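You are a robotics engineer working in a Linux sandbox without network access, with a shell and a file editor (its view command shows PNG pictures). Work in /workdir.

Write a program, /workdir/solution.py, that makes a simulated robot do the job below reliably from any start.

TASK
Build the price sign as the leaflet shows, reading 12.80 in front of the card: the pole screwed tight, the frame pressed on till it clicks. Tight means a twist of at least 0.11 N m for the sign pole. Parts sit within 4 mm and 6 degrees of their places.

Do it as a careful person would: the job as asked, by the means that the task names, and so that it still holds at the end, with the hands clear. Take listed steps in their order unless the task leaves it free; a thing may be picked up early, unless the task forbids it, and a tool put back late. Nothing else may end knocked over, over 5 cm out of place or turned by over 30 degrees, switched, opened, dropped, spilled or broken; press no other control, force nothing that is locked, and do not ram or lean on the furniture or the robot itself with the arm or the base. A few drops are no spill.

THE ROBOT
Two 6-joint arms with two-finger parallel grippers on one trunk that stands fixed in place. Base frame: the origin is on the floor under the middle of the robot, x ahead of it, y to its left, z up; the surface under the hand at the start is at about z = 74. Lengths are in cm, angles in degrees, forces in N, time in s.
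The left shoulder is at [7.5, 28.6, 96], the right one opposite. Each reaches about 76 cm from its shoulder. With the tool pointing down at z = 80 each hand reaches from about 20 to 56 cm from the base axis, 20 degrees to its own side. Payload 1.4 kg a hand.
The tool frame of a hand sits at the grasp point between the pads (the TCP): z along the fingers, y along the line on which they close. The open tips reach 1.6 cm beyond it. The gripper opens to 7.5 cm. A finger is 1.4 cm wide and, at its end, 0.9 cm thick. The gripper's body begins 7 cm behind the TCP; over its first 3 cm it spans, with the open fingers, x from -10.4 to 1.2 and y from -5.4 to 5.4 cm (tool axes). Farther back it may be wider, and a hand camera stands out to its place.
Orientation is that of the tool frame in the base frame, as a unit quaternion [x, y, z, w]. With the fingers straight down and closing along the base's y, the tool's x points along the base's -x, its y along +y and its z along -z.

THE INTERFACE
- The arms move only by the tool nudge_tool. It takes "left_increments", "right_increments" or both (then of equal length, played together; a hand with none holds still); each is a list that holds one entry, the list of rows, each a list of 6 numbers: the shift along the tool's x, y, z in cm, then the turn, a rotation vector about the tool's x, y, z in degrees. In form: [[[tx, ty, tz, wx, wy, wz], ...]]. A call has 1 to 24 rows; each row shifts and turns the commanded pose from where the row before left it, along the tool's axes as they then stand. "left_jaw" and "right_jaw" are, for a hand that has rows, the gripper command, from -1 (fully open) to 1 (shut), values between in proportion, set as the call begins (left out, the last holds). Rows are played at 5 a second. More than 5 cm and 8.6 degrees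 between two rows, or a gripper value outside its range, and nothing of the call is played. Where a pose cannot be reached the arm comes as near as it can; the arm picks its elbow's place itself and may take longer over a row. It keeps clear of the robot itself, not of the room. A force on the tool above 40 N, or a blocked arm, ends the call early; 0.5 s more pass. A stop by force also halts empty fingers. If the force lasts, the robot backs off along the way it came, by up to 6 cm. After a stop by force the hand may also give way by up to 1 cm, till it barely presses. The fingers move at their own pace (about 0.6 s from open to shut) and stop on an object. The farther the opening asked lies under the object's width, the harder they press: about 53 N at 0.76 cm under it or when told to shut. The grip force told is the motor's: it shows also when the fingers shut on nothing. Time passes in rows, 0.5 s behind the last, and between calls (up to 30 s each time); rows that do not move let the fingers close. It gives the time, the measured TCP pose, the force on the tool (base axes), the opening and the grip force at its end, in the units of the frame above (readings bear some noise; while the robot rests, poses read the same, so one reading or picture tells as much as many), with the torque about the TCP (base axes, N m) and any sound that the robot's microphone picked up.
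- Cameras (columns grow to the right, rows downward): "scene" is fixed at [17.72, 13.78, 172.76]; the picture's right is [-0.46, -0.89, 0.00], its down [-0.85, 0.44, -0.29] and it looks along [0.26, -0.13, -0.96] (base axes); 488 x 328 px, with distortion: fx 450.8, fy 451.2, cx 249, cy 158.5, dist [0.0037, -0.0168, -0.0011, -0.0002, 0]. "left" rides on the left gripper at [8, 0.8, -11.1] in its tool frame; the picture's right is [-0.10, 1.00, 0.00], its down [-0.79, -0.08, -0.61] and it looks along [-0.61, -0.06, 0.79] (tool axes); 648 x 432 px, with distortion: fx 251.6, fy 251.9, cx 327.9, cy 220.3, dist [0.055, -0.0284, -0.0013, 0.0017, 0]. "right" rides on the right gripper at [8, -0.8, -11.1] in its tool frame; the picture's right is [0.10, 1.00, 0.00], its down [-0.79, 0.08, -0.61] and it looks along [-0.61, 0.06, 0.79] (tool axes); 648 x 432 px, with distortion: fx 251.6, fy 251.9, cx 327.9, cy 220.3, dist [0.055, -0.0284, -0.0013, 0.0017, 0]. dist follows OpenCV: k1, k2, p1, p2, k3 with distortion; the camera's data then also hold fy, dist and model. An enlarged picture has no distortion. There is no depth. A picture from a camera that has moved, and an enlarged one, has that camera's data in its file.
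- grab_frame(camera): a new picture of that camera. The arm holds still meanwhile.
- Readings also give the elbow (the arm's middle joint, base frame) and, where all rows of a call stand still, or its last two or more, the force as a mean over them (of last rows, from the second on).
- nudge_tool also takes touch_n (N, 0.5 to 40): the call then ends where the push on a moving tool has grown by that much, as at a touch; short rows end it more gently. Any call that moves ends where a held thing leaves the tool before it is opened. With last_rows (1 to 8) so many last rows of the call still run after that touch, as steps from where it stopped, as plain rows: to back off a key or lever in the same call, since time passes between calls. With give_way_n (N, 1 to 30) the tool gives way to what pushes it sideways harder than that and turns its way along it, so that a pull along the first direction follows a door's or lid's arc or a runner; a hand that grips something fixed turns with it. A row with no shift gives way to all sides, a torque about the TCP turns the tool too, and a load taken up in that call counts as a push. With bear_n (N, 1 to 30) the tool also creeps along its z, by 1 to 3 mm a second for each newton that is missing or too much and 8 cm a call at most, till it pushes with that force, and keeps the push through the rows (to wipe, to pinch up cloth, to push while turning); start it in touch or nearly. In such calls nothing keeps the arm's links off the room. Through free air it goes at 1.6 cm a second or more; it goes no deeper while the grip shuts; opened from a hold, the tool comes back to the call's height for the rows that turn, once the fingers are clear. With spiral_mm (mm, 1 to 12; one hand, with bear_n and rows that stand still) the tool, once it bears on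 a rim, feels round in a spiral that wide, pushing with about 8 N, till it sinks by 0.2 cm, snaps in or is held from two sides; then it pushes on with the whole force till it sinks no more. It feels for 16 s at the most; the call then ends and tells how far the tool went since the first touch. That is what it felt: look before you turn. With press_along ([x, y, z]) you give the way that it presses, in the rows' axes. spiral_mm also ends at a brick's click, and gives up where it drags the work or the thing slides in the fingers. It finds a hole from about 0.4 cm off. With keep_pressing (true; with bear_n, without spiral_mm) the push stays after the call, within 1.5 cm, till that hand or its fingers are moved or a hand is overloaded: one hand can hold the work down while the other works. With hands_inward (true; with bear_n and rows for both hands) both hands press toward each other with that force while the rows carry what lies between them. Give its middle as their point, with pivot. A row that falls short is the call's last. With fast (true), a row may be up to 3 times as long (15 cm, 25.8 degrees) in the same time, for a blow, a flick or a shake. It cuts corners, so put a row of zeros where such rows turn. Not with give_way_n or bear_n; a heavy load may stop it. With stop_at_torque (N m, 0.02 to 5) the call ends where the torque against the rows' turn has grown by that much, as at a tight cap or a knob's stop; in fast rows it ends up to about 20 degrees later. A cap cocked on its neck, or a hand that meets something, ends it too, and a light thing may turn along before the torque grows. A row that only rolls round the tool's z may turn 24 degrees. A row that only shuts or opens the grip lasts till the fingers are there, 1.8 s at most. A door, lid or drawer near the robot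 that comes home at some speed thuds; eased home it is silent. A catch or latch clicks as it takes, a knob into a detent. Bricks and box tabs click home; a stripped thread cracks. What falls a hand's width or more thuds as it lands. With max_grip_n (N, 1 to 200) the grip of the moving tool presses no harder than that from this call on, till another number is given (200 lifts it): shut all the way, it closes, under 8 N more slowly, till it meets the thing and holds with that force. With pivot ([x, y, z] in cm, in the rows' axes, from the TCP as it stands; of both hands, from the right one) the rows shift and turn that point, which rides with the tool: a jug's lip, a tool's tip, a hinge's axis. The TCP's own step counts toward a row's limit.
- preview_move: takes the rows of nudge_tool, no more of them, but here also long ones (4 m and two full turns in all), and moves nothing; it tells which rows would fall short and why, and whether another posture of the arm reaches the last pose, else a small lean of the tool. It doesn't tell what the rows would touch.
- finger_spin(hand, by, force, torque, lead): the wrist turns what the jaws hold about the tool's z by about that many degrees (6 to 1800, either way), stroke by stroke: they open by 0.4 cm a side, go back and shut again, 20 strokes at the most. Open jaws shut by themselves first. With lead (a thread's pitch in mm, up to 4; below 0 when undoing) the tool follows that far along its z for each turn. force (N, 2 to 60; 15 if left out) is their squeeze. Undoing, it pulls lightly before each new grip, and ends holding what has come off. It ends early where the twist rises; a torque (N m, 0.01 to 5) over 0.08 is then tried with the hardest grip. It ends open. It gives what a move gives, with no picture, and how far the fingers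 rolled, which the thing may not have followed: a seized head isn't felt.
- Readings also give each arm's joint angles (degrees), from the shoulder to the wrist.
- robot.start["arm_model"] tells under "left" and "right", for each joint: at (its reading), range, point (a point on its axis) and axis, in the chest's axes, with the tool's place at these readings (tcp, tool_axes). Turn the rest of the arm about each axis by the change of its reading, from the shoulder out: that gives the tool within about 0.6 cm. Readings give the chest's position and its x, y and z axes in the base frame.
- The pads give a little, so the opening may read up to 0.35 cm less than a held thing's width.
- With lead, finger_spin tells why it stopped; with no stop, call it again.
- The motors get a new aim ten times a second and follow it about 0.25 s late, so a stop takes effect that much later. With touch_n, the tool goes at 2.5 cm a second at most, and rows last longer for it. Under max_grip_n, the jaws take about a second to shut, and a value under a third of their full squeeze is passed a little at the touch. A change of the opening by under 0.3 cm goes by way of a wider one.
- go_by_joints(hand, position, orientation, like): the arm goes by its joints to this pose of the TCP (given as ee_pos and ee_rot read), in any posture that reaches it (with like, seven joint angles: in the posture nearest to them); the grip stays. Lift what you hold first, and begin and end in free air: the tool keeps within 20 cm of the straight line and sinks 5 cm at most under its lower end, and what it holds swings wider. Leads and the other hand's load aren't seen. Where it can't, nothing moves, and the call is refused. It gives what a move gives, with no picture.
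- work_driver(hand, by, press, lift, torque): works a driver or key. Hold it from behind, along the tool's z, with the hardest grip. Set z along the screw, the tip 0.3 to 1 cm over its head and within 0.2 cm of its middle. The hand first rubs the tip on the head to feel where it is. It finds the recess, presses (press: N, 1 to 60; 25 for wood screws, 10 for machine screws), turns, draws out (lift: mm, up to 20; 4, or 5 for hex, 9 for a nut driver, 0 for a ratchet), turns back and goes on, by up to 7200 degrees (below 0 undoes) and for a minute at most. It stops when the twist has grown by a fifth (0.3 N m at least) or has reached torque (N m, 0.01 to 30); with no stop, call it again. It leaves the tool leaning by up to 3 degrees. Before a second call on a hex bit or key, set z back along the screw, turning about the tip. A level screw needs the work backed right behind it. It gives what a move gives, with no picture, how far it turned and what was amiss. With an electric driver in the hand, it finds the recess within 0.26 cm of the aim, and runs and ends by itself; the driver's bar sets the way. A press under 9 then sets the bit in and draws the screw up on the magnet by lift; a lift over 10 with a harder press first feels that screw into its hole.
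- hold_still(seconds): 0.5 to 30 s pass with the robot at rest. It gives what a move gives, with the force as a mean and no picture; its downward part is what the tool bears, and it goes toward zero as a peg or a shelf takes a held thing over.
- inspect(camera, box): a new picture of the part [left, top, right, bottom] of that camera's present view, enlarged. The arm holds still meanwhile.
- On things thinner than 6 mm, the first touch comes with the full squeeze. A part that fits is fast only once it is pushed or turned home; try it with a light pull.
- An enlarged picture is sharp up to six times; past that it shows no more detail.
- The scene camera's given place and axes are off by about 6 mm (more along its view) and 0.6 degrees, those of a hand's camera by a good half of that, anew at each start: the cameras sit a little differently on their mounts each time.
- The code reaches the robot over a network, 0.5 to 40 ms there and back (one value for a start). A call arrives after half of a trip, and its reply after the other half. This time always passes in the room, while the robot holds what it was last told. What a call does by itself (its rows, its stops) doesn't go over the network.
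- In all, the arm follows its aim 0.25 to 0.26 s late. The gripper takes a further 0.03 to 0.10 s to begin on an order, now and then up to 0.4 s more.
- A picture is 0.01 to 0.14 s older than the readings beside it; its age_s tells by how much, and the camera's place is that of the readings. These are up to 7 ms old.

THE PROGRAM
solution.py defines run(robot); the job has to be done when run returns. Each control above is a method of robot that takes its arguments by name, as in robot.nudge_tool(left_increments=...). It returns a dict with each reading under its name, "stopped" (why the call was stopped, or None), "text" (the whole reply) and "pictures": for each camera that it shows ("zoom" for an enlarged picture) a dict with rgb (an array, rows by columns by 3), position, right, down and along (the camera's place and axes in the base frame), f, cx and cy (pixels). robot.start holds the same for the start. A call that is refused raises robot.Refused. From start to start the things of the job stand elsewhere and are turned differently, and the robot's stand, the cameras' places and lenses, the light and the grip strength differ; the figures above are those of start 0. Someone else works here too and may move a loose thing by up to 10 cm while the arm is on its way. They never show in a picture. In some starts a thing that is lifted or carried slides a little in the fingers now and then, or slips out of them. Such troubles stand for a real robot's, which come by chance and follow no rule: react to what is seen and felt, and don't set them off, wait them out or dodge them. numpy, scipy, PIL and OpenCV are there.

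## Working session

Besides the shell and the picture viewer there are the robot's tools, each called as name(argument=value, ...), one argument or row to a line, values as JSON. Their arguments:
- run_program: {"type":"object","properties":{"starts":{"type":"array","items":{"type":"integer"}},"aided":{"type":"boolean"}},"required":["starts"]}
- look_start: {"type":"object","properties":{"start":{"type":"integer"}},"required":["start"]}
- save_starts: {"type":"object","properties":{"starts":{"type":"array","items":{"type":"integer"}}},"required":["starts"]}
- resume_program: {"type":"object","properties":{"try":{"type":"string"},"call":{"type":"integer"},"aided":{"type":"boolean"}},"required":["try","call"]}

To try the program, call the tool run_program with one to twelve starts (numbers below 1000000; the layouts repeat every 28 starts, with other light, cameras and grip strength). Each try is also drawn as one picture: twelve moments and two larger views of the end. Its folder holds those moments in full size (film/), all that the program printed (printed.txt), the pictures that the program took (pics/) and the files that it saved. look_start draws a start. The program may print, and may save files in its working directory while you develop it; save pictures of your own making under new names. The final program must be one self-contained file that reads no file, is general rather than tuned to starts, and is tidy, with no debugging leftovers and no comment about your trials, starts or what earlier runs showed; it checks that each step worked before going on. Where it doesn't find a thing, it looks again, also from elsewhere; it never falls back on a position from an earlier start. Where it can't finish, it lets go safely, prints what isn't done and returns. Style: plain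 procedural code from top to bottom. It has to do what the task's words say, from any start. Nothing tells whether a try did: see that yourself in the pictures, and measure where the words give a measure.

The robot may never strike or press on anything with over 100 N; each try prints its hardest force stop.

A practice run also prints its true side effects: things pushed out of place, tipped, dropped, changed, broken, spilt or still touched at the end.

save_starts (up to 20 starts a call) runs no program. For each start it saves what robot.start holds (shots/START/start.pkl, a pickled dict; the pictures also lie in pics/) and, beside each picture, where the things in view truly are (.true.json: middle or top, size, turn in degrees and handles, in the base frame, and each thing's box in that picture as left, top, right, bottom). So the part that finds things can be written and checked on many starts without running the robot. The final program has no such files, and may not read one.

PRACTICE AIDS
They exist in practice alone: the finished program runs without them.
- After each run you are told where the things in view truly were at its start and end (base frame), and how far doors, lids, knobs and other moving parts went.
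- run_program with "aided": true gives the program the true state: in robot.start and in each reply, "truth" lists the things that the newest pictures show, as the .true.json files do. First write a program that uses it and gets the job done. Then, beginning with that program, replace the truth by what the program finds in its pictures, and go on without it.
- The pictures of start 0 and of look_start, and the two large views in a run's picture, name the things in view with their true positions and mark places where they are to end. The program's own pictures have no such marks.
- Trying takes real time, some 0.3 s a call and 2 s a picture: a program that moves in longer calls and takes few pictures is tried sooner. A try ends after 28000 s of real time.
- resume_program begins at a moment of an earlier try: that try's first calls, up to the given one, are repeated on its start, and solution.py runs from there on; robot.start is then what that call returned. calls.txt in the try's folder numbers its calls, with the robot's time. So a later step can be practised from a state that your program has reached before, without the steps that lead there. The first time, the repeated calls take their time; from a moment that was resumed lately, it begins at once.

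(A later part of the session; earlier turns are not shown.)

```bash
cd /workdir; cat src/f_world.py src/g_move.py
```

```text
# ---------------------------------------------------------------- what the robot knows
# Arm bases, joint offsets, hands, cameras and things are nodes of a tree. Each has a pose in its parent's
# frame and six error numbers. One Kalman filter over all of them calibrates the arms while it finds the things.

HANDS = ("left", "right")
HAND_PARTS = [hand + part for hand in HANDS for part in ("", " finger -1", " finger 1")]
PLAY = np.array([0.1, 0.1, 0.1, 0.2, 0.2, 0.2])
FIXED = (0, 0, 0, 0, 0, 0)


def add_node(w, name, parent, T, spread, shape=None, axes=None):
    old = w["nodes"].get(name)
    if old is None:
        w["cov"] = np.pad(w["cov"], (0, 6))
    at = old["at"] if old else slice(len(w["cov"]) - 6, len(w["cov"]))
    w["nodes"][name] = {"parent": parent, "pose": T, "at": at, "shape": shape}
    w["cov"][at, :] = w["cov"][:, at] = 0
    loosen(w, name, spread, axes)


def loosen(w, name, spread, axes=None):
    """Adds doubt along and about the node's own axes, or those of a pose in its parent's frame."""
    node = w["nodes"][name]
    root = np.diag(spread)
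    if axes is not None:
        root = np.linalg.solve(twist_map(inv(axes) @ node["pose"]), root)
    w["cov"][node["at"], node["at"]] += root @ root.T


def twist_map(T):
    """Turns a nudge along T's own axes into a shift and turn about the base frame's origin."""
    R = T[:3, :3]
    return np.block([[R, np.radians(np.cross(T[:3, 3], R.T).T)], [np.zeros((3, 3)), R]])


def traced(w, name):
    """A node's pose in the base frame, and how each error number moves it."""
    if name is None:
        return np.eye(4), np.zeros((6, len(w["cov"])))
    node = w["nodes"][name]
    T, G = traced(w, node["parent"])
    if "offsets" in node:
        tool, points, axes = forward(node["chain"], node["q"] + node["offsets"])
        T = T @ node["pose"]
        axes = axes @ T[:3, :3].T
        G[:, node["at"]] = np.c_[np.radians(np.cross(apply(T, points), axes)), axes].T
        return T @ tool, G
    T = T @ node["pose"]
    G[:, node["at"]] = twist_map(T)
    return T, G


def lineage(w, name):
    """A node and all that it rides on."""
    return [] if name is None else [name] + lineage(w, w["nodes"][name]["parent"])


def known(w):
    """All that has a shape and isn't lost."""
    return [name for name, node in w["nodes"].items()
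            if node["shape"] and not any(w["nodes"][other].get("lost") for other in lineage(w, name))]


def things(w):
    return [name for name in known(w) if name not in HAND_PARTS]


def held_by(w, hand):
    return [name for name in things(w) if hand in lineage(w, name)]


def copy_of(w):
    return dict(w, nodes={name: dict(node) for name, node in w["nodes"].items()}, cov=w["cov"].copy())


def where(w, name):
    return traced(w, name)[0]


def relative(w, name, other):
    """A node's pose in another's frame, and how each error number nudges that pose."""
    (T, G), (U, H) = traced(w, name), traced(w, other)
    return inv(U) @ T, np.linalg.solve(twist_map(T), G - H)


def attach(w, name, parent, spread=FIXED):
    """From now on the thing rides on that parent."""
    node = w["nodes"][name]
    node["pose"], rate = relative(w, name, parent)
    F = np.eye(len(w["cov"]))
    F[node["at"]] = rate
    w["cov"], node["parent"] = F @ w["cov"] @ F.T, parent
    loosen(w, name, spread)


def correct(w, change):
    for node in w["nodes"].values():
        if "offsets" in node:
            node["offsets"] = node["offsets"] + change[node["at"]]
        else:
            node["pose"] = nudged(node["pose"], change[node["at"]])


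def insist(w, name, other, T, spread):
    """Takes in that a node lies at T in the other's frame, within that spread along its own axes."""
    now, rate = relative(w, name, other)
    miss = inv(now) @ T
    gain = w["cov"] @ rate.T @ np.linalg.inv(rate @ w["cov"] @ rate.T + np.diag(np.square(spread)))
    correct(w, gain @ np.r_[miss[:3, 3], turn_of(miss[:3, :3])])
    w["cov"] = w["cov"] - gain @ rate @ w["cov"]


def read_pose(reply, hand):
    return pose(reply[hand + "_ee_pos"], Rotation.from_quat(reply[hand + "_ee_rot"]).as_matrix())


def note(w, reply):
    """Takes in a reply's readings. A hand's play changes the more, the farther its joints have gone."""
    w["heard"] += str(reply.get("heard", ""))
    for hand in HANDS:
        if hand + "_ee_pos" not in reply:
            continue
        joints, play = w["nodes"][hand + " joints"], w["nodes"][hand]
        q = solve(joints["chain"], read_pose(reply, hand), np.array(reply[hand + "_joint angles"])[JOINTS])[0]
        kept = np.exp(-np.abs(q - joints["q"]).max() / 50)
        joints["q"] = q
        play["pose"] = nudged(np.eye(4), kept * between(np.eye(4), play["pose"]))
        w["cov"][play["at"], :] *= kept
        w["cov"][:, play["at"]] *= kept
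        loosen(w, hand, PLAY * np.sqrt(1 - kept ** 2))
        w["gap"][hand] = reply[hand + "_finger_gap"]
        for side in (-1, 1):
            w["nodes"][f"{hand} finger {side}"]["pose"] = shift(y=side * w["gap"][hand] / 2)
    return reply


def rest(w, hand):
    """The arm's command is where the arm is, as at the start and after a stop."""
    joints = w["nodes"][hand + " joints"]
    w["arms"][hand] = {"aim": forward(joints["chain"], joints["q"])[0], "goal": joints["q"],
                       "slack": np.zeros(6), "push": np.zeros(3)}


def new_world(robot):
    start = robot.start
    w = {"robot": robot, "nodes": {}, "cov": np.zeros((0, 0)), "gap": {}, "lens": {}, "arms": {}, "heard": ""}
    chest = pose(start["chest position"], np.array(start["chest axes"], float).T)
    for hand in HANDS:
        chain = make_chain(start["arm_model"][hand], chest)
        root = shift(*chain["points"][0])
        add_node(w, hand + " base", None, root, (1.2, 1.2, 1.2, 0.8, 0.8, 0.8))
        add_node(w, hand + " joints", hand + " base", inv(root), (1.8, 1.8, 1.8, 1.8, 1.8, 1.8))
        w["nodes"][hand + " joints"].update(chain=chain, q=chain["at"], offsets=np.zeros(6))
        add_node(w, hand, hand + " joints", np.eye(4), PLAY, palm_shape())
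        w["lens"][hand] = make_view(start["pictures"][hand])
        mount = inv(read_pose(start, hand)) @ w["lens"][hand]["read"]
        add_node(w, hand + " camera", hand, mount, (0.25, 0.25, 0.45, 0.35, 0.35, 0.35))
        for side in (-1, 1):
            add_node(w, f"{hand} finger {side}", hand, np.eye(4), FIXED, finger_shape(side))
    w["lens"]["scene"] = make_view(start["pictures"]["scene"])
    add_node(w, "scene camera", None, w["lens"]["scene"]["read"], (0.6, 0.6, 1.2, 0.6, 0.6, 0.6))
    note(w, start)
    for hand in HANDS:
        rest(w, hand)
    return w


def fingers(hand):
    return [f"{hand} finger {side}" for side in (-1, 1)]


def take_view(w, camera, points=None, border=25):
    """A whole picture, or an enlarged one round these points."""
    if points is None:
        view = make_view(note(w, w["robot"].grab_frame(camera=camera))["pictures"][camera])
    else:
        lens = w["lens"][camera]
        uv = np.clip(project(lens, apply(inv(where(w, camera + " camera")), points)), 0, lens["size"])
        middle, size = (uv.max(0) + uv.min(0)) / 2, uv.max(0) - uv.min(0) + border
        size = lens["size"] * np.clip((size / lens["size"]).max(), 1 / 6, 1)
        low = np.clip(middle - size / 2, 0, lens["size"] - size)
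        box = [int(v) for v in np.r_[low, low + size]]
        view = make_view(note(w, w["robot"].inspect(camera=camera, box=box))["pictures"]["zoom"])
    view["camera"] = camera + " camera"
    return view


def bodies_in(w, view, first=()):
    """All shapes with their poses in the camera's frame, the named ones first."""
    back = inv(where(w, view["camera"]))
    names = list(first) + [name for name in known(w) if name not in first]
    return [(w["nodes"][name]["shape"], back @ where(w, name)) for name in names]


def observe(w, view, names, least=0.4):
    """Fits the named things to the picture, and takes in those that match. Gives each one's match."""
    bodies = bodies_in(w, view, names)
    names = [name for k, name in enumerate(names) if edges_in_view(view, bodies, k)["weight"].sum() > 4]
    matches = {}
    while names:
        rate = np.vstack([relative(w, name, view["camera"])[1] for name in names])
        noise = np.tile([0.015, 0.015, 0.015, 0.1, 0.1, 0.1], len(names))
        spread = np.linalg.cholesky(rate @ w["cov"] @ rate.T + np.diag(noise ** 2))
        z, cov, match, _ = fit(view, bodies_in(w, view, names), spread)
        matches.update(zip(names, match))
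        if match.min() >= least:
            gain = np.linalg.solve(spread, rate @ w["cov"]).T
            correct(w, gain @ z)
            w["cov"] = w["cov"] - gain @ (np.eye(len(z)) - cov) @ gain.T
            break
        names = [name for name, share in zip(names, match) if share >= least]
    return matches


# ---------------------------------------------------------------- moving

STIFFNESS = np.array([80.0, 80, 80, 10, 10, 10])


def true_chain(w, hand):
    """The arm as calibrated so far: it turns joint readings into the hand's true pose."""
    joints = w["nodes"][hand + " joints"]
    chain, T = joints["chain"], where(w, hand + " base") @ joints["pose"]
    limits = chain["range"] + [[3, -3], [3, -3], [24, -3], [3, -3], [3, -3], [3, -3]]
    return {"axes": chain["axes"] @ T[:3, :3].T, "points": apply(T, chain["points"]), "range": limits,
            "at": chain["at"] - joints["offsets"], "tool": T @ chain["tool"] @ w["nodes"][hand]["pose"]}


def joints_for(chain, T):
    """Joint readings for a pose of the hand, and by how much they miss it."""
    out = T[:3, 3] - 15 * T[:3, 2] - chain["points"][0]
    bearing = -np.degrees(np.arctan2(out[1], out[0]))
    return solve(chain, T, np.array([bearing, 25, 85, 45, 90, 0.0]))


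def play(w, hand, path, pushes=None, jaw=None, **options):
    """Leads the hand through these joint readings. The soft joints are aimed beyond them by the slack that
    friction and sag take, and by what the pushes (N, base axes) bend them. Gives the last reply."""
    arm, chain = w["arms"][hand], w["nodes"][hand + " joints"]["chain"]
    pushes = np.zeros((len(path), 3)) if pushes is None else pushes
    aims = [arm["aim"]]
    for q, push in zip(path, pushes):
        bend = np.degrees(np.degrees(jacobian(*forward(chain, q))[:3].T @ push) / 100 / STIFFNESS)
        aims.append(forward(chain, q + arm["slack"] + bend)[0])
    rows = []
    for a, b in zip(aims, aims[1:]):
        way = between(a, b)
        count = int(max(norm(way[:3]) / 4.8, norm(way[3:]) / 8.4)) + 1
        steps = [moved(a, way * k / count) for k in range(count + 1)]
        rows += [between(np.eye(4), inv(c) @ d).tolist() for c, d in zip(steps, steps[1:])]
    if jaw is not None:
        options[hand + "_jaw"] = float(np.clip(1 - jaw / 3.75, -1, 1))
    arm.update(aim=aims[-1], goal=path[-1], push=pushes[-1])
    for k in range(0, len(rows), 24):
        reply = note(w, w["robot"].nudge_tool(**{hand + "_increments": [rows[k:k + 24]]}, **options))
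        if reply["stopped"]:
            rest(w, hand)
            break
    return reply


def line(w, hand, T, step=1.0, push=(0, 0, 0), jaw=None, **options):
    """Straight to a pose, at so many cm (and four times as many degrees) a row."""
    chain, q, before = true_chain(w, hand), w["arms"][hand]["goal"], w["arms"][hand]["push"]
    now = forward(chain, q)[0]
    way, more = between(now, T), np.array(push) - before
    count = int(max(norm(way[:3]) / step, norm(way[3:]) / min(8, 4 * step), norm(more) / 3)) + 1
    shares = np.arange(1, count + 1) / count
    path = []
    for share in shares:
        q = solve(chain, moved(now, way * share), q)[0]
        path.append(q)
    return play(w, hand, path, before + shares[:, None] * more, jaw, **options)


def swing(w, hand, T, pace=1.0, jaw=None):
    """To a pose by the joints, easing in and out."""
    chain, q0 = true_chain(w, hand), w["arms"][hand]["goal"]
    q1 = joints_for(chain, T)[0]
    w["arms"][hand]["slack"] *= 0.5
    for count in range(2, 200):
        t = np.linspace(0, 1, count + 1)
        path = q0 + (q1 - q0) * (0.6 * t + 0.4 * t * t * (3 - 2 * t))[:, None]
        poses = [forward(chain, q)[0] for q in path]
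        steps = np.array([between(a, b) for a, b in zip(poses, poses[1:])])
        if max(np.linalg.norm(steps[:, :3], axis=1).max() / 4, np.linalg.norm(steps[:, 3:], axis=1).max() / 8) < pace:
            return play(w, hand, path[1:], None, jaw)


def settle(w, hand, T, within=0.08, tries=5):
    """In free air, takes up what friction and sag have left. Gives the distance that remains."""
    arm = w["arms"][hand]
    for _ in range(tries):
        miss = between(where(w, hand), T)
        if max(norm(miss[:3]), norm(miss[3:]) / 8) < within:
            break
        arm["slack"] = np.clip(arm["slack"] + arm["goal"] - w["nodes"][hand + " joints"]["q"], -3, 3)
        line(w, hand, T, 1.0, arm["push"])
    return norm(between(where(w, hand), T)[:3])


def set_jaw(w, hand, gap, **options):
    arm = w["arms"][hand]
    return play(w, hand, [arm["goal"]] * 3, [arm["push"]] * 3, gap, **options)


def pointing(position, heading=0.0, lean=0.0):
    """A hand with its fingers down, leaning so many degrees toward the heading; its camera trails."""
    return stand(*position, heading) @ spin(y=-lean) @ spin(y=180)


def hand_balls(gap):
    """Balls (middle and radius, in the tool's frame) that cover fingers, palm, wrist and camera."""
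    balls = [(x, side * (gap / 2 + r - 0.2), z, r) for side in (-1, 1) for x, z, r in
             ((0, 1, 0.7), (0, -0.5, 0.7), (-1.5, -0.5, 0.7), (0, -2.5, 0.9), (-3, -2.5, 0.9),
              (0, -5, 1.3), (-2.5, -5, 1.3), (-5, -5, 1.3))]
    balls += [(x, y, -8.5, 1.6) for x in (-0.3, -3, -6, -8.9) for y in (-4, -1.3, 1.3, 4)]
    balls += [(-4.4, 0, -13, 4), (-4.4, 0, -19, 4), (8, 0, -11.5, 3), (3.5, 0, -12, 2.5)]
    return np.array(balls, float)


def obstacles(w, skip=()):
    """The solids of the table, the robot's beam and all things that no hand holds."""
    solids = [(np.array([EZ]), np.array([TABLE])), (np.array([EX, EZ, -EZ]), np.array([15.0, 92.5, -87.0]))]
    for name, node in w["nodes"].items():
        if node["shape"] and name not in skip and lineage(w, name)[-1] not in ("left base", "right base"):
            T = where(w, name)
            solids += [(A @ T[:3, :3].T, b + A @ T[:3, :3].T @ T[:3, 3]) for A, b in node["shape"]["solids"]]
    return solids


def clearance(solids, T, balls):
    middles = apply(T, balls[:, :3])
    return min(((middles @ A.T - b).max(1) - balls[:, 3]).min() for A, b in solids)


def strain(chain, T):
    """0 for an easy posture, growing toward the joints' limits, and large beyond reach."""
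    q, miss = joints_for(chain, T)
    room = np.minimum(q - chain["range"][:, 0], chain["range"][:, 1] - q)
    return 20 * miss + np.sum(np.maximum(1 - room / [10, 10, 20, 8, 10, 8], 0) ** 2)


def travel(w, hand, T, jaw=None):
    """Through free air to a pose, by way of higher ones where something is in the way."""
    chain, solids, now = true_chain(w, hand), obstacles(w), where(w, hand)
    balls = hand_balls(max(w["gap"][hand], jaw or 0))
    for name in held_by(w, hand):
        points = apply(relative(w, name, hand)[0], w["nodes"][name]["shape"]["edges"][::3, :3])
        balls = np.vstack([balls, np.c_[points, np.full(len(points), 0.1)]])
    enough = min(2.0, clearance(solids, now, balls) - 0.3, clearance(solids, T, balls) - 0.3)
    best = (-np.inf, [T])
    for height in (0, 86, 89, 92, 95, 98, 101, 104):
        stops = [shift(z=height - U[2, 3]) @ U for U in (now, T) if U[2, 3] < height - 0.5] + [T]
        qs = [w["arms"][hand]["goal"]] + [joints_for(chain, U)[0] for U in stops]
        room = min(clearance(solids, forward(chain, a + (b - a) * t)[0], balls)
                   for a, b in zip(qs, qs[1:]) for t in np.linspace(0, 1, int(np.abs(b - a).max() / 3) + 2))
        if room > best[0] + 0.1:
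            best = (room, stops)
        if room >= enough:
            break
    for U in best[1]:
        swing(w, hand, U, 0.6 if held_by(w, hand) else 1.0, jaw)
    if np.abs(w["nodes"][hand + " joints"]["q"] - w["arms"][hand]["goal"]).max() > 3.5:
        rest(w, hand)
        swing(w, hand, T, 0.5)
```

```bash
cd /workdir; cat src/h_find.py src/i_steps.py
```

```text
# ---------------------------------------------------------------- finding things

ON_TABLE = (0.9, 0.9, 0.03, 0.1, 0.1, 4.5)
GRID = np.stack(np.meshgrid(np.arange(2, 84, 0.5), np.arange(-64, 64, 0.5), indexing="ij"), -1)


def colours(view):
    """Maps of wood, of the red and yellow print, and of dark grey, in steps of about 1."""
    def above(values, low, high):
        return np.clip((values - low) / (high - low), 0, 1)

    r, g, b = np.moveaxis(view["tones"], 2, 0)
    warm, green = r - b, g - (r + b) / 2
    warm -= np.median(warm[np.abs(warm) < 0.3])
    printed = above(warm, 0.3, 0.5) * above(np.abs(green - 0.05), 0.1, 0.2)
    wood = above(warm, 0.2, 0.38) * (1 - printed)
    return {"wood": wood, "print": printed, "dark": -(r + g + b) / 3 / 0.45 - wood - printed}


def rim_pairs(length, width, z, reach):
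    """For each side of a rectangle, pairs of points just inside and just outside."""
    x, y = max(length / 2 - reach, 0), max(width / 2 - reach, 0)
    return [side for s in (-1, 1) for side in (
        [((t, s * y, z), (t, s * (width / 2 + reach), z)) for t in np.linspace(-x, x, int(length / 2))],
        [((s * x, t, z), (s * (length / 2 + reach), t, z)) for t in np.linspace(-y, y, int(width / 2))])]


def likely_places(w, view, colour, sides, yaws, near, radius):
    """The places (x, y, yaw) near a point where the pairs' first points have that colour more than the second."""
    back = inv(where(w, view["camera"]))
    image = cv2.GaussianBlur(colours(view)[colour], (0, 0), view["f"] / 200)
    hands = bodies_in(w, view, HAND_PARTS)[:len(HAND_PARTS)]
    layers = {}
    for z in np.unique(np.vstack(sides)[..., 2].round(2)):
        points = apply(back, np.dstack([GRID, np.full(GRID.shape[:2], TABLE + z)]))
        shows = in_picture(view, points)
        shows[shows] = unhidden(points[shows], hands)
        layers[z] = np.where(shows, pixels_at(image, project(view, points)), np.nan)
    grid = GRID[28:-28, 28:-28]
    shares = np.zeros((len(yaws), len(sides)) + grid.shape[:2], np.float32)
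    for k, n in np.ndindex(shares.shape[:2]):
        for pair in apply(spin(z=yaws[k]), sides[n]):
            inside, outside = (layers[z][i:i + grid.shape[0], j:j + grid.shape[1]] for (i, j), z in
                               zip(np.rint(2 * pair[:, :2]).astype(int) + 28, pair[:, 2].round(2)))
            shares[k, n] += np.nan_to_num(np.clip(inside - outside, -0.5, 1)) / len(sides[n])
    scores = gaussian_filter(0.7 * shares.mean(1) + 0.3 * shares.min(1), (0, 1, 1))
    scores *= np.linalg.norm(grid - near[:2], axis=2) < radius
    places, least = [], max(0.4, scores.max() - 0.15)
    while scores.max() > least and len(places) < 3:
        k, i, j = np.unravel_index(scores.argmax(), scores.shape)
        places.append((*grid[i, j], yaws[k]))
        say('coarse', colour, places[-1][0], places[-1][1], yaws[k], '%.2f' % scores.max())
        scores[:, max(i - 8, 0):i + 9, max(j - 8, 0):j + 9] = 0
    return places


def frame_postures(x, y, yaw):
    """The frame with its bar at that place: upright or on either side, and either way round."""
    return [stand(x, y, TABLE + height, yaw + flip) @ spin(x=roll) @ shift(z=-3.5)
            for height, roll in ((4.1, 0), (1.7, 90), (1.7, -90)) for flip in (0, 180)]


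def guesses(w, view, name, near, radius):
    """Poses worth trying for a thing, from the picture's colours."""
    yaws = np.arange(-180, 0, 7.5)
    if name == "frame":
        places = likely_places(w, view, "dark", rim_pairs(17.6, 3, 3, 1.7), yaws, near, radius)
        return [T for place in places for T in frame_postures(*place)]
    if name == "foot":
        colour, yaws = "dark", [-90]
        sides = [[apply(spin(z=a + b), [(4.8, 0, 1), (7.4, 0, 1)]) for b in range(0, 90, 15)] for a in range(0, 360, 90)]
    elif name == "easel":
        colour = "print"
        sides = [[((s * 7, 0, z), (s * 10, 0, z)) for z in (4, 6, 8, 10)] for s in (-1, 1)]
        sides += [[((x, 0, z), (x, 0, beyond)) for x in np.linspace(-7, 7, 8)] for z, beyond in ((10, 15), (4, 0))]
    else:
        length, width, height = BOARD if name == "board" else RACK
        colour, sides = "wood", rim_pairs(length, width, height / 2, 1.3)
    return [stand(x, y, TABLE, yaw + flip) for x, y, yaw in likely_places(w, view, colour, sides, yaws, near, radius)
            for flip in ((0, 180) if name == "board" else (0,))]


def set_down(w, name, T):
    """Enters a thing at a guessed pose, with the parts that are still in it."""
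    if name == "foot":
        add_node(w, name, None, T, ON_TABLE[:5] + (0,), foot_shape())
    elif name == "frame":
        spread = (0.9, 0.9, 0.6, 1, 1, 4.5) if T[2, 2] > 0.7 else (0.9, 0.9, 0.4, 5, 3, 4.5)
        add_node(w, name, None, T, spread, frame_shape(), stand(*apply(T, 3.5 * EZ), yaw_of(T)))
    else:
        add_node(w, name, None, T, ON_TABLE, block_shape({"board": BOARD, "rack": RACK, "easel": EASEL}[name]))
    parts = {"board": [("pole", shift(0, -5, BOARD[2]), (0.1, 0.1, 0.05, 1, 1, 0), pole_shape())],
             "easel": [("card", shift(0, 0, 0.5), (0.06, 0.06, 0.03, 1.5, 0.3, 0.5), block_shape(CARD))],
             "rack": [(f"tile {k}", shift(x, y, 0.5), (0.06, 0.06, 0.03, 2, 0.7, 1), block_shape(TILE))
                      for k, (x, y) in enumerate(SLOTS)]}
    for part, U, spread, shape in parts.get(name, []):
        if part not in w["nodes"] or w["nodes"][part]["parent"] == name:
            add_node(w, part, name, U, spread, shape)


def discover(w, view, name, poses, least=0.6):
    """Tries these poses for a thing. Of those where it shows and matches, takes the one that explains most edges."""
    best = (0, None)
    for T in poses:
        trial = copy_of(w)
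        set_down(trial, name, T)
        names = [other for other in things(trial) if name in lineage(trial, other)]
        matches = _observe(trial, view, names, 0)
        bodies = bodies_in(trial, view, [name] + HAND_PARTS)
        shape, U = bodies[0]
        rim = apply(U, shown_edges(shape, inv(U)[:3, 3])[:, :3])
        showing = np.mean(in_picture(view, rim) & unhidden(rim, bodies[1:1 + len(HAND_PARTS)]))
        share = (matches.get(name, 0) + np.mean(list(matches.values()) or [0])) / 2
        worth = (share - 0.45) * edges_in_view(view, bodies, 0)["weight"].sum()
        say('try', name, '%.2f %.0f' % (share, worth), 'show %.2f' % showing, where(trial, name)[:3, 3], '%.0f' % yaw_of(where(trial, name)), where(trial, name)[:3, 2])
        if share > least and showing > 0.7 and worth > best[0]:
            best = (worth, trial)
    if best[1]:
        w.update(best[1])
    return bool(best[1])


def outline(w, name):
    return apply(where(w, name), w["nodes"][name]["shape"]["edges"][:, :3])


def around(point, radius):
    return point + radius * np.vstack([np.eye(3), -np.eye(3)])


def look(w, hand, points=None):
    """Fits all that is in a hand's view, enlarged round these points. Gives each thing's match."""
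    return observe(w, take_view(w, hand, points), things(w))


def bearing(w, hand, point):
    way = point[:2] - where(w, hand + " base")[:2, 3]
    return float(np.degrees(np.arctan2(way[1], way[0])))


def vantage(w, hand, point, aside=0.0, distance=22):
    """Takes the hand to where its camera sees that point well, from a heading so many degrees aside."""
    chain, solids, balls = true_chain(w, hand), obstacles(w), hand_balls(7.5)

    def cost(choice):
        T = pointing(point, *choice) @ shift(z=-distance)
        return (strain(chain, T) + max(0, 3 - clearance(solids, T, balls)) + max(0, 27 - T[0, 3])
                + abs(choice[1] - 8) / 50 + abs(choice[0] - heading - aside) / 50)

    heading = bearing(w, hand, point)
    choices = [(heading + share * aside, lean) for share in (1, 0.5, 0) for lean in (-20, -10, 0, 10, 20, 30, 40, 50)]
    travel(w, hand, pointing(point, *min(choices, key=cost)) @ shift(z=-distance), 7.5)
    view = take_view(w, hand)
    return view, observe(w, view, things(w))


def stand_by(w, hand):
    """Takes the hand well aside, to where its camera watches the sign."""
    side = 1 if hand == "left" else -1
    foot = where(w, "foot")[:3, 3] if "foot" in w["nodes"] else np.array([40.0, 0, TABLE])
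    T = pointing((29, foot[1] + 33 * side, 99), -42 * side, 10)
    if norm(between(where(w, hand), T)) > 4:
        travel(w, hand, T, 7.5)


def search(w, hand, name, near, radius):
    """Looks for a thing round a point, from one place after another. What it finds must also match from elsewhere."""
    for x, y, aside in ((0, 0, 0), (9, 0, 30), (-9, 0, -30), (0, 10, -30), (0, -10, 30), (0, 0, 60), (0, 0, -60)):
        w["nodes"].get(name, {})["lost"] = True
        view = vantage(w, hand, np.array([near[0] + x, near[1] + y, TABLE]), aside)[0]
        if not discover(w, view, name, guesses(w, view, name, near, radius)):
            continue
        middle = apply(where(w, name), 3.5 * EZ)
        if name == "frame":
            vantage(w, hand, middle, 0, 13)
            view = take_view(w, hand, outline(w, name))
            discover(w, view, name, frame_postures(*apply(where(w, name), 3.5 * EZ)[:2], yaw_of(where(w, name))), 0.45)
        matches = vantage(w, hand, np.r_[middle[:2], TABLE], aside - 40 if aside > 0 else aside + 40, 19)[1]
        if min(matches.get(name, 0), np.mean([matches[k] for k in matches if name in lineage(w, k)] or [0])) > 0.55:
            return True
    w["nodes"].get(name, {})["lost"] = True
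    return False


GLYPHS = """
......... ......... ......... .........
...###... ..+++++.. ..+++++.. ..####+..
.+####... .+++++++. .++..+++. .+#+++#+.
.++.##... .++...++. .++...++. .##...##.
....##... ......++. .++...#+. .##...##.
....##... .....+#+. ..##+##.. +##...##.
....##... ....##+.. .+##+##+. +##...##.
....##... ..+##+... .##...##. .##...##.
....##... ..##+.... +##...##+ .##...##.
...+##... .##+..... +##...##. .##+.+#+.
.#######+ +######+. .##++##+. .+#####..
.+++++++. .++##+++. ..+++++.. ...+++...
......... ......... ......... .........
"""


def read_tiles(w):
    """Which tile bears each of the digits 1, 2, 8 and 0, or None."""
    rows = [row.split() for row in GLYPHS.strip().splitlines()]
    glyphs = [cv2.resize(np.float32([[".+#".index(c) for c in row[k]] for row in rows]), None, fx=3, fy=3)
              for k in range(4)]
    x, z = np.meshgrid(np.linspace(-1.6, 1.6, 33), np.linspace(6.2, 1.4, 49))
    face, likeness = np.dstack([x, np.full(x.shape, -TILE[1] / 2), z]), np.zeros((4, len(SLOTS)))
    for aside in (0, -25, 25, -50):
        rack = where(w, "rack")
        vantage(w, "right", rack[:3, 3] - 3 * EX, yaw_of(rack) + 90 - bearing(w, "right", rack[:3, 3]) + aside)
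        view = take_view(w, "right", outline(w, "rack"))
        observe(w, view, things(w))
        for k in range(len(SLOTS)):
            tones = pixels_at(view["tones"], project(view, apply(relative(w, f"tile {k}", view["camera"])[0], face)))
            likeness[:, k] = np.maximum(likeness[:, k], [
                cv2.matchTemplate(tones[..., 0] - tones[..., 1], glyph, cv2.TM_CCOEFF_NORMED).max() for glyph in glyphs])
        say('digits', likeness.argmax(1), likeness.max(1))
        if likeness.max(1).min() > 0.85:
            return [f"tile {k}" for k in likeness.argmax(1)]
    return None


def survey(w):
    """Finds all the things of the job."""
    for hand in HANDS:
        tips = apply(where(w, hand), [(0, -4.6, 0), (0, 4.6, 0), (0, 0, 1.5), (0, 0, -3)])
        observe(w, take_view(w, hand, tips), fingers(hand))
    stand_by(w, "right")
    if not search(w, "left", "foot", np.array([41.0, 6.0]), 30):
        return False
    foot = where(w, "foot")[:2, 3]
    if not (search(w, "left", "frame", foot + (6, 20), 19) and search(w, "left", "board", foot + (-2, 21), 18)):
        return False
    stand_by(w, "left")
    w["nodes"]["foot"]["lost"] = True
    view, other = vantage(w, "right", where(w, "foot")[:3, 3] - 6 * EY)[0], copy_of(w)
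    if discover(other, view, "foot", guesses(w, view, "foot", where(w, "foot")[:2, 3], 12)):
        insist(w, "foot", "right camera", relative(other, "foot", "right camera")[0], (0.4, 0.4, 0.4, 2, 2, 90))
    w["nodes"]["foot"]["lost"] = False
    observe(w, view, ["foot"])
    if not (search(w, "right", "rack", foot + (-4, -21), 18) and search(w, "right", "easel", foot + (9, -22), 18)):
        return False
    w["tiles"] = read_tiles(w)
    return w["tiles"] is not None


# ---------------------------------------------------------------- gripping, entering and letting go

def raised(T, height):
    return shift(z=height) @ T


def other_than(hand):
    return "right" if hand == "left" else "left"


def choose(w, hand, name, grips, ends, opening):
    """Of the grips (the hand's pose in the thing's frame) and the ends (poses that the thing is to take), each
    with a handicap, the pair that suits the arm best. Gives the cost, the grip and the end."""
    chain, solids, balls = true_chain(w, hand), obstacles(w, [name]), hand_balls(opening)

    def hardship(G, poses):
        return sum(strain(chain, T @ G) + 2 * max(0, 0.8 - clearance(solids, T @ G, balls)) for T in poses)

    best = (np.inf, None, None)
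    for G, first in grips:
        first += hardship(G, [where(w, name), raised(where(w, name), 3.5)]) if first < best[0] else 0
        for poses, second in ends:
            if first + second < best[0]:
                best = min(best, (first + second + hardship(G, poses), G, poses), key=lambda entry: entry[0])
    say('choose', name, '%.1f' % best[0], best[1][:3, 3], best[1][:3, 2])
    return best


def find_again(w, hand, name):
    """Looks for a thing, or for what it stands in, round where it was."""
    root = lineage(w, name)[-1]
    say('FIND AGAIN', name, root)
    return search(w, hand, root, apply(where(w, root), 3.5 * EZ), 15)


def holds(w, hand, name):
    """Whether the fingers still have the thing."""
    node = w["nodes"][name]
    if node["parent"] == hand and w["gap"][hand] < node["gap"] - min(0.3, 0.6 * node["gap"]):
        say('DROPPED', name, w['gap'][hand], where(w, hand)[:3, 3])
        attach(w, name, None)
        node["lost"] = True
    return node["parent"] == hand


def pick(w, hand, name, G, width, opening):
    """Comes down on a thing and grips it. G is the hand's pose in the thing's frame; the pads square it up.
    Where the thing isn't as expected, it looks for it again."""
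    def in_place(*looks):
        parent = w["nodes"][name]["parent"]
        return all(max(seen.get(key, least) for seen in looks) > 0.42 for key, least in ((name, 0), (parent, 1)))

    stand_by(w, other_than(hand))
    travel(w, hand, raised(where(w, name) @ G, 4.5), opening)
    wide = look(w, hand)
    settle(w, hand, raised(where(w, name) @ G, 4.5), 0.2)
    if in_place(wide, look(w, hand, outline(w, name))):
        line(w, hand, where(w, name) @ G)
        settle(w, hand, where(w, name) @ G, 0.12)
        look(w, hand)
        settle(w, hand, where(w, name) @ G, 0.12)
        set_jaw(w, hand, 0, max_grip_n=200)
        set_jaw(w, hand, 0)
        say('gap', name, w['gap'][hand])
        if -0.2 < w["gap"][hand] - width < 0.3:
            T, parent = relative(w, name, hand)[0], w["nodes"][name]["parent"]
            T = T @ pose(G[:3, 3], turn(np.degrees(np.cross(G[:3, 1], T[1, :3])))) @ shift(*-G[:3, 3])
            T = shift(y=-(T @ G)[1, 3]) @ T
            add_node(w, name, hand, T, (0.15, 0.03, 0.15, 0.7, 1.5, 0.7), w["nodes"][name]["shape"], np.eye(4))
            w["nodes"][name]["gap"] = w["gap"][hand]
            if parent:
                loosen(w, parent, (0.1, 0.1, 0, 0, 0, 0.4))
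            return True
        set_jaw(w, hand, opening)
        line(w, hand, raised(where(w, hand), 5))
    find_again(w, hand, name)
    return False


def lift(w, hand, name):
    line(w, hand, raised(where(w, hand), 3.5), 0.4)
    look(w, hand)
    return holds(w, hand, name)


def hand_for(w, hand, name, T):
    """The hand's pose that brings the held thing to T."""
    return T @ inv(relative(w, name, hand)[0])


def enter(w, hand, name, parent, mouth, tip, sway, aside=0.0):
    """Brings the held thing's tip (a point of it) into an opening. The mouth is the thing's pose in the parent's
    frame with the tip level with the rim; it comes down so far aside along X. On the rim it sways along X and Y,
    and if that doesn't help it lifts off and aims anew."""
    def over(height, x=0.0, y=0.0):
        return hand_for(w, hand, name, where(w, parent) @ shift(x, y, height) @ mouth)

    def miss():
        return apply(relative(w, name, parent)[0], tip) - apply(mouth, tip)

    def close_look():
        look(w, other_than(hand), around(apply(where(w, name), tip), 5))
        return look(w, hand, around(apply(where(w, name), tip), 3))

    travel(w, hand, over(2.8, aside))
    if not holds(w, hand, name):
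        return False
    loosen(w, name, (0.2, 0, 0.2, 0, 2, 0), np.eye(4))
    look(w, hand)
    settle(w, hand, over(2.8, aside), 0.25)
    look(w, other_than(hand), around(apply(where(w, name), tip), 9))
    look(w, hand)
    line(w, hand, over(0.5, aside), 0.5)
    for attempt in range(9):
        x, y = 0.05 * attempt ** 0.5 * np.array([np.cos(2.4 * attempt), np.sin(2.4 * attempt)])
        line(w, hand, over(0.45, x, y), 0.5)
        settle(w, hand, over(0.45, x, y), 0.12)
        close_look()
        settle(w, hand, over(0.3, x, y), 0.06)
        say('above', name, miss())
        line(w, hand, over(-0.7, x, y), 0.15, (0, 0, -1.5))
        say('touch', miss())
        for angle in np.radians(np.arange(90, 451, 60)):
            if miss()[2] > -0.35:
                line(w, hand, over(-0.5, sway[0] * np.cos(angle), sway[1] * np.sin(angle)), 0.15, (0, 0, -1))
        close_look()
        say('seen', miss())
        if not holds(w, hand, name):
            return False
        if miss()[2] < -0.3:
            return True
    return False


def let_go(w, hand, name, parent, opening, spread):
    """Takes the push off, opens the fingers and rises."""
    line(w, hand, where(w, hand))
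    attach(w, name, parent, spread)
    set_jaw(w, hand, opening)
    line(w, hand, raised(where(w, hand), 4.5), 0.7)
```

```bash
cd /workdir; cat src/j_job.py dev/hooks.py dev/run.py dev/m7.py
```

```text
# ---------------------------------------------------------------- the job

POLE_GRIP, BAR_GRIP, TILE_GRIP, CARD_GRIP = 7.7, 3.9, 5.2, 11.0


def tile_grips():
    return [(pointing((0, 0, TILE_GRIP), 180, lean), abs(lean - 30) / 100) for lean in (30, 22, 37, 45, 52, 60)]


def work_spot(w):
    """The place for the foot, near where it is, at which both arms can do all their work on the sign."""
    left, right, here = true_chain(w, "left"), true_chain(w, "right"), where(w, "foot")[:3, 3]
    solids = obstacles(w, ["foot"])[1:]
    rim = np.array([(6 * np.cos(a), 6 * np.sin(a), 1, 0) for a in np.arange(0, 6.3, 0.2)])

    def hardships(spot):
        yield 2 * max(0, 1.2 - min(clearance(solids, shift(*(here + t * (spot - here))), rim) for t in (0.4, 0.7, 1)))
        heading = bearing(w, "left", spot)
        far = spot + apply(spin(z=heading), 1.2 * EX)
        yield strain(left, pointing(far + 18 * EZ, -90))
        frame = stand(*(spot + apply(spin(z=bearing(w, "right", spot)), 1.2 * EX) + 11 * EZ), -90)
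        for x, leans in ((POCKETS[0], (30, 45, 55)), (POCKETS[2], (30, 38))):
            yield min(max(strain(right, frame @ shift(x, POCKET_Y, z) @ pointing((0, 0, TILE_GRIP), 180, lean + more))
                          for z, more in ((3, 0), (7.5, 10))) for lean in leans)
        for angle in (-95, -45, 0, 95):
            yield strain(left, pointing(far + 10 * EZ, heading + angle))

    best = (np.inf, here)
    for move in sorted(((x, y, 0) for x in range(-12, 3) for y in range(-8, 9, 2)), key=norm):
        cost = 0.1 * norm(move) + 0.6 * any(move)
        for hardship in hardships(here + move) if cost < best[0] else ():
            cost += min(hardship, 20)
            if cost > best[0]:
                break
        best = min(best, (cost, here + move), key=lambda entry: entry[0])
    say('spot', '%.1f' % best[0], best[1] - here)
    return best[1]


def place_foot(w):
    """Lifts the foot by its stud to where both arms reach it, if it isn't there."""
    hand, spot, foot = "left", work_spot(w), where(w, "foot")
    if norm(spot - foot[:3, 3]) < 1.5:
        return True
    heading = bearing(w, hand, foot[:3, 3]) - yaw_of(foot)
    grips = [(pointing((0, 0, 2.65), heading, lean) @ shift(z=-1.2), lean / 60) for lean in (0, 12, 24, 36)]
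    end, weight = stand(*spot, yaw_of(foot)), (0, 0, 9)
    if not pick(w, hand, "foot", choose(w, hand, "foot", grips, [([end], 0)], 3)[1], 0.73, 3):
        return False
    line(w, hand, raised(where(w, hand), 0.6), 0.3, weight)
    line(w, hand, hand_for(w, hand, "foot", raised(end, 0.6)), 0.5, weight)
    line(w, hand, raised(where(w, hand), TABLE - where(w, "foot")[2, 3]), 0.3)
    let_go(w, hand, "foot", None, 3, FIXED)
    set_down(w, "foot", stand(*where(w, "foot")[:2, 3], TABLE, -90))
    if vantage(w, hand, where(w, "foot")[:3, 3], 0, 16)[1].get("foot", 0) < 0.6:
        return find_again(w, hand, "foot") and False
    say('foot off', where(w, "foot")[:3, 3] - spot)
    return norm(where(w, "foot")[:3, 3] - spot) < 1.5


def turned_about(T, centre, angle):
    return stand(*centre, angle) @ shift(*-centre) @ T


def twist_tight(w, hand):
    """Turns the gripped pole by one stroke, bearing down so that the foot stays. Tells whether it is tight."""
    start, centre, press = where(w, hand), where(w, "foot")[:3, 3], (0, 0, -18)
    line(w, hand, start, 1, press)
    for angle in (-95, -190):
        if line(w, hand, turned_about(start, centre, angle), 1.5, press, stop_at_torque=0.2)["stopped"]:
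            start = where(w, hand)
            line(w, hand, start, 1, press)
            twist = line(w, hand, turned_about(start, centre, -4), 0.5, press)[hand + "_wrist_torque"][2]
            say('twist', twist)
            return twist > 0.25
    return False


def start_pole(w):
    """Takes the pole off its peg and sets it on the stud."""
    hand = "left"
    if not holds(w, hand, "pole"):
        pole = where(w, "pole")
        heading = bearing(w, hand, pole[:3, 3]) - yaw_of(pole)
        grips = [(pointing((0, 0, POLE_GRIP), heading + angle), abs(angle - 60 * (pole[0, 3] < 30)) / 300)
                 for angle in (0, 30, 60, 90, -40)]
        if not (pick(w, hand, "pole", choose(w, hand, "pole", grips, [([], 0)], 4.5)[1], 2.1, 4.5)
                and lift(w, hand, "pole")):
            return False
    heading = bearing(w, hand, where(w, "foot")[:3, 3]) + 95
    held = inv(where(w, "foot")) @ pointing((0, 0, 0), heading) @ relative(w, "pole", hand)[0]
    return enter(w, hand, "pole", "foot", stand(0, 0, STUD_TOP, yaw_of(held)), (0, 0, 0), (0.4, 0.4))


def screw_pole(w):
    hand, heading = "left", bearing(w, "left", where(w, "foot")[:3, 3])

    def grip_at(angle):
        return pointing(apply(where(w, "foot"), (BOSS_TOP + 0.2 + POLE_GRIP) * EZ), heading + angle)

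    add_node(w, "pole", "foot", shift(z=BOSS_TOP + 0.2), (0.02, 0.02, 0.2, 0.3, 0.3, 0), pole_shape())
    for _ in range(9):
        if w["gap"][hand] > 3:
            line(w, hand, grip_at(0), 2)
            line(w, hand, grip_at(95), 2)
            look(w, hand)
            settle(w, hand, grip_at(95), 0.1)
            set_jaw(w, hand, 0)
        tight = twist_tight(w, hand)
        line(w, hand, where(w, hand))
        set_jaw(w, hand, 3.6)
        if tight:
            add_node(w, "pole", "foot", shift(z=BOSS_TOP), (0.02, 0.02, 0.05, 0.2, 0.2, 0), pole_shape())
            line(w, hand, raised(where(w, hand), 5))
            return look(w, hand).get("foot", 0) > 0.5
    return False


def lay_on_board(w, hand):
    """Lays the lying frame along the peg board, where the hand can get at its decimal point."""
    down = -90 * np.sign(where(w, "frame")[2, 1])
    grips = [(shift(0, 0, 3.5) @ spin(x=down) @ pointing((x, 0, 0.6), heading, lean), lean / 60)
             for x in (-4.5, 4.5) for heading in (0, 180) for lean in (0, 15, 30)]
    ends = [([where(w, "board") @ spin(z=yaw) @ shift(0, 2.7 * np.sign(down), BOARD[2] + 1.5) @ spin(x=-down)
              @ shift(z=-3.5)], 0) for yaw in (90, -90)]
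    _, G, (end,) = choose(w, hand, "frame", grips, ends, 4.5)
    if pick(w, hand, "frame", G, 2.0, 4.5) and lift(w, hand, "frame"):
        travel(w, hand, hand_for(w, hand, "frame", raised(end, 3)))
        look(w, hand)
        settle(w, hand, hand_for(w, hand, "frame", raised(end, 3)), 0.2)
        line(w, hand, hand_for(w, hand, "frame", end), 0.4, (0, 0, -1))
        let_go(w, hand, "frame", None, 4.5, (0.3, 0.2, 0.3, 2, 2, 2))
        look(w, hand)


def bar_grips():
    return [(pointing((0, 0, BAR_GRIP), 0), 0), (pointing((0, 0, BAR_GRIP), 180), 1)]


def start_frame(w):
    """Sets the frame on the pole's pin, facing the robot if the wrist allows. A lying frame is taken by its
    decimal point, with the hand leaning one way before and the other way after."""
    hand = "left"
    if not holds(w, hand, "frame"):
        ends = [([where(w, "pole") @ stand(0, 0, z, yaw) for z in (POLE_SHOULDER, POLE_TOP + 2.8)],
                 bool(yaw) + abs(yaw) / 180) for yaw in sorted(range(-180, 180, 15), key=abs)]
        if where(w, "frame")[2, 2] > 0.7:
            grips, width, opening = bar_grips(), 2.95, 5.5
            grips += [(pointing((0, 0, BAR_GRIP), heading, 20), 2) for heading in (0, 180)]
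        else:
            side, width, opening = -np.sign(where(w, "frame")[2, 1]), 1.3, 3.2
            grips = [(pointing((0, POCKET_Y, 5.35), 90 * side * np.sign(lean), lean) @ shift(z=-1.2), 0)
                     for lean in (-48, -40, 50, 58, 65)]
        cost, G, w["frame end"] = choose(w, hand, "frame", grips, ends, opening)
        if cost > 8 and width < 2:
            lay_on_board(w, hand)
            return False
        if not (pick(w, hand, "frame", G, width, opening) and lift(w, hand, "frame")):
            return False
    mouth = stand(0, 0, POLE_TOP, yaw_of(inv(where(w, "pole")) @ w["frame end"][0]))
    return enter(w, hand, "frame", "pole", mouth, (0, 0, 0), (0.4, 0.4))


def press_frame(w):
    """Turns the frame on the pin till it faces the robot, gripping anew as needed, and presses it home."""
    hand, chain = "left", true_chain(w, "left")

    def on_pin(yaw, height=POLE_SHOULDER + 0.4):
        return where(w, "pole") @ stand(0, 0, height, yaw)

    def yaw_now():
        return yaw_of(relative(w, "frame", "pole")[0])

    def stroke(G):
        """The yaws through which that grip can turn the frame toward its goal."""
        goal = 0 if yaw_now() > -70 else -360
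        yaws = np.linspace(yaw_now(), goal, int(abs(goal - yaw_now()) / 12) + 2)
        return yaws[:np.argmax([strain(chain, on_pin(yaw) @ G) > 1.5 for yaw in yaws] + [True])]

    def release():
        let_go(w, hand, "frame", "pole", w["gap"][hand] + 2.2, (0.1, 0.1, 0.25, 1.5, 1.5, 2))
        look(w, hand)
        return look(w, hand, outline(w, "frame")).get("frame", 0) > 0.45

    for _ in range(4):
        if holds(w, hand, "frame"):
            if abs(yaw_now()) < 5 and relative(w, "frame", hand)[0][2, 2] < -0.97:
                break
            line(w, hand, hand_for(w, hand, "frame", on_pin(yaw_now())), 0.15, (0, 0, -2))
            release()
        G = max((G for G, _ in bar_grips()), key=lambda G: len(stroke(G)))
        if not pick(w, hand, "frame", G, 2.95, 5.5):
            return False
        say('stroke', stroke(G))
        for yaw in stroke(G)[1:]:
            line(w, hand, hand_for(w, hand, "frame", on_pin(yaw)), 1.5, (0, 0, -1))
    else:
        return False
    for force in (6, 11, 16, 22):
        line(w, hand, hand_for(w, hand, "frame", on_pin(0, POLE_SHOULDER)), 0.15, (0, 0, -force))
        say('press', force, relative(w, "frame", "pole")[0][:3, 3], w["heard"])
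        if "snap" in w["heard"] and force > 10:
            break
    seen = release()
    show_in(w, 'frame', 'pole')
    return seen and abs(yaw_now()) < 4 and relative(w, "frame", "pole")[0][2, 3] < POLE_SHOULDER + 0.3


def fit_sheet(w, name, x, y, size, grips, tilt, inset):
    """Puts a tile or the card into its pocket in the frame, one corner first."""
    hand, corner = "right", np.array([size[0] / 2, 0, 0])

    def tipped(back, height, angle):
        return shift(x + corner[0] - back, y, BAR_TOP + height) @ spin(y=angle) @ shift(*-corner)

    def press(T, push):
        line(w, hand, hand_for(w, hand, name, where(w, "frame") @ T), 0.25, where(w, "frame")[:3, :3] @ push)

    def standing_proud():
        return relative(w, name, "frame")[0][2, 3] - POCKET_FLOOR

    if not holds(w, hand, name):
        ends = [([where(w, "frame") @ T for T in (tipped(0, 2.8, tilt), tipped(0, -1.5, 0))], 0)]
        if not (pick(w, hand, name, choose(w, hand, name, grips, ends, 2.6)[1], size[1], 2.6) and lift(w, hand, name)):
            return False
    loosen(w, "frame", (0.05, 0.05, 0.02, 0.2, 0.2, 0.5))
    if not enter(w, hand, name, "frame", tipped(inset, 0, tilt), corner, (0.03, 0.4), inset + 0.2):
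        return False
    press(tipped(-0.1, -0.65, tilt), (1, 0, -0.5))
    press(tipped(-0.1, -0.7, 0), (1, 0, -1.5))
    for dx, dy, force in ((0, 0, 3), (0.2, 0, 4), (-0.2, 0, 4), (0, 0.2, 5), (0, -0.2, 5), (0, 0, 7)):
        press(shift(dx, dy) @ tipped(0, -1.7, 0), (0, 0, -force))
        show_in(w, name, 'frame')
        if standing_proud() < 0.25:
            break
    else:
        return False
    let_go(w, hand, name, "frame", 2.2, (0.1, 0.1, 0.3, 2, 2, 1))
    seen = [look(w, hand), look(w, "left", outline(w, name))]
    show_in(w, name, 'frame')
    return max(matches.get(name, 0) for matches in seen) > 0.42 and standing_proud() < 0.35


def fit_tile(w, k):
    return fit_sheet(w, w["tiles"][k], POCKETS[k], POCKET_Y, TILE, tile_grips(), 10, 0.3)


def fit_card(w):
    grips = [(pointing((x, 0, CARD_GRIP), 180 - askew, lean), abs(lean - 40) / 100 + askew / 8 + (6 - x) / 20)
             for askew in (0, 7, 13, 19) for x in (6, 3) for lean in (40, 50, 60)]
    return fit_sheet(w, "card", 0, SLOT_Y, CARD, grips, 4, 0.6)


# ---- dev hooks
import pickle, time, os, copy, traceback
np.set_printoptions(precision=2,suppress=True,linewidth=200)
exec_dbg=None
DEV={'n':0,'calls':0,'truth':{},'views':[],'log':None,'clock':0}
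def say(*a):
    if DEV['log'] is None: DEV['log']=open('log.txt','a')
    print('[%d %.0f]'%(DEV['calls'],DEV['clock']),*a,file=DEV['log'],flush=True)
class Spy:
    def __init__(s,r): s.r=r; s.start=r.start; s.Refused=r.Refused; s.keep(r.start)
    def keep(s,x):
        if isinstance(x.get('truth'),list):
            for t in x['truth']: DEV['truth'][t['name']]=t
        DEV['clock']=x.get('clock',DEV['clock'])
    def __getattr__(s,n):
        def call(**k):
            x=getattr(s.r,n)(**k); DEV['calls']+=1; s.keep(x); DEV['last']=x
            opt={a:b for a,b in k.items() if 'increments' not in a and 'jaw' not in a}
            extra=[l for l in x['text'].split('\n') if l.strip() and not l.startswith(('left_','right_','chest','clock','truth','left joints allow','right joints allow','stops so far'))]
            if n not in('inspect','grab_frame') and extra: say(' ',n,opt,'|','STOP' if x.get('stopped') else '',' '.join(extra)[:300],[k for k in x if not k.startswith(('left_','right_','chest','clock','truth','left joints allow','right joints allow','text','stopped','pictures'))])
            return x
        return call
_observe=observe
def observe(w,view,names,*a,**k):
    t=time.time(); m=_observe(w,view,names,*a,**k)
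    if 'id' not in view: DEV['n']+=1; view['id']=DEV['n']; view['used']=[]
    view['used']+= [n for n in m if n not in view['used']]
    B=bodies_in(w,view,view['used']); cv2.imwrite('o%03d.jpg'%view['id'],overlay(view,B,len(view['used'])))
    allnames=list(view['used'])+[n for n in known(w) if n not in view['used']]
    pickle.dump({'rgb':view['rgb'],'f':view['f'],'centre':view['centre'],'size':view['size'],'camera':view['camera'],'cam':where(w,view['camera']),'match':m,'poses':{n:b[1] for n,b in zip(allnames,B)}},open('v%03d.pkl'%view['id'],'wb'))
    say('obs',view['id'],view['camera'][0],'f%.0f'%view['f'],' '.join('%s=%.2f'%(n.replace(' finger ','F').replace('left','l').replace('right','r').replace(' ',''),x) for n,x in m.items()),'%.1fs'%(time.time()-t))
    return m
def checkpoint(w,tag):
    pickle.dump(({k:v for k,v in w.items() if k!='robot'},DEV['calls']),open('ck_%s.pkl'%tag,'wb')); 
def restore(robot,path):
    w,DEV['calls']=pickle.load(open(path,'rb')); w['robot']=robot; note(w,robot.start); return w
def show(w,*names):
    for n in names:
        T=where(w,n); say('   ',n,T[:3,3],'yaw %.1f'%yaw_of(T),'up',np.degrees(T[:2,2]))
def tell(*names):
    for n in names:
        t=DEV['truth'].get(n)
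        if t: say('    TRUE',n,t['centre'],t['yaw'],t['tilt'],t['foot_top_z'])
def force(hand):
    x=DEV['last']; return x.get(hand+'_mean force',x.get(hand+'_force')),x.get(hand+'_wrist_torque')
def overlay(view, bodies, used, scale=1, gamma=0.7):
    im=(255*(view['rgb']/255.)**gamma).astype('u1')[:,:,::-1]
    im=cv2.resize(im,None,fx=scale,fy=scale,interpolation=cv2.INTER_CUBIC)
    cols=[(0,255,0),(0,0,255),(255,0,255),(255,128,0),(0,200,255)]
    for k in range(used):
        for u in edges_in_view(view,bodies,k)['uv']:
            cv2.circle(im,tuple(np.rint(((u+.5)*scale-.5)*8).astype(int).tolist()),6,cols[k%5],-1,cv2.LINE_AA,3)
    return im
def sheet(path, ims, cols=2, W=None):
    if W: ims=[cv2.resize(i,None,fx=min(W/i.shape[1],W*0.675/i.shape[0]),fy=min(W/i.shape[1],W*0.675/i.shape[0]),interpolation=cv2.INTER_AREA) for i in ims]
    h=max(i.shape[0] for i in ims); w=max(i.shape[1] for i in ims)
    ims=[np.pad(i,((0,h-i.shape[0]),(0,w-i.shape[1]),(0,0))) for i in ims]
    while len(ims)%cols: ims.append(np.zeros_like(ims[0]))
    cv2.imwrite(path,np.vstack([np.hstack(ims[i:i+cols]) for i in range(0,len(ims),cols)]))
def show_in(w,n,p):
    T=relative(w,n,p)[0]; say('    in',p,n,T[:3,3],turn_of(T[:3,:3]))


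def run(robot):
    try: main(Spy(robot))
    except Exception: say(traceback.format_exc()); print(traceback.format_exc()[-600:])
def main(robot):
    w=new_world(robot)
    steps=[(survey,),(place_foot,),(start_pole,),(screw_pole,),(start_frame,),(press_frame,)]+[(fit_tile,k) for k in range(4)]+[(fit_card,)]
    for f,*a in steps:
        for t in range(3):
            ok=f(w,*a); say('STEP',f.__name__,*a,ok)
            if ok: break
        else: print('FAILED',f.__name__,a); return
        checkpoint(w,f.__name__+''.join(map(str,a)))
    stand_by(w,'right'); look(w,'left'); look(w,'right'); print('done')
```

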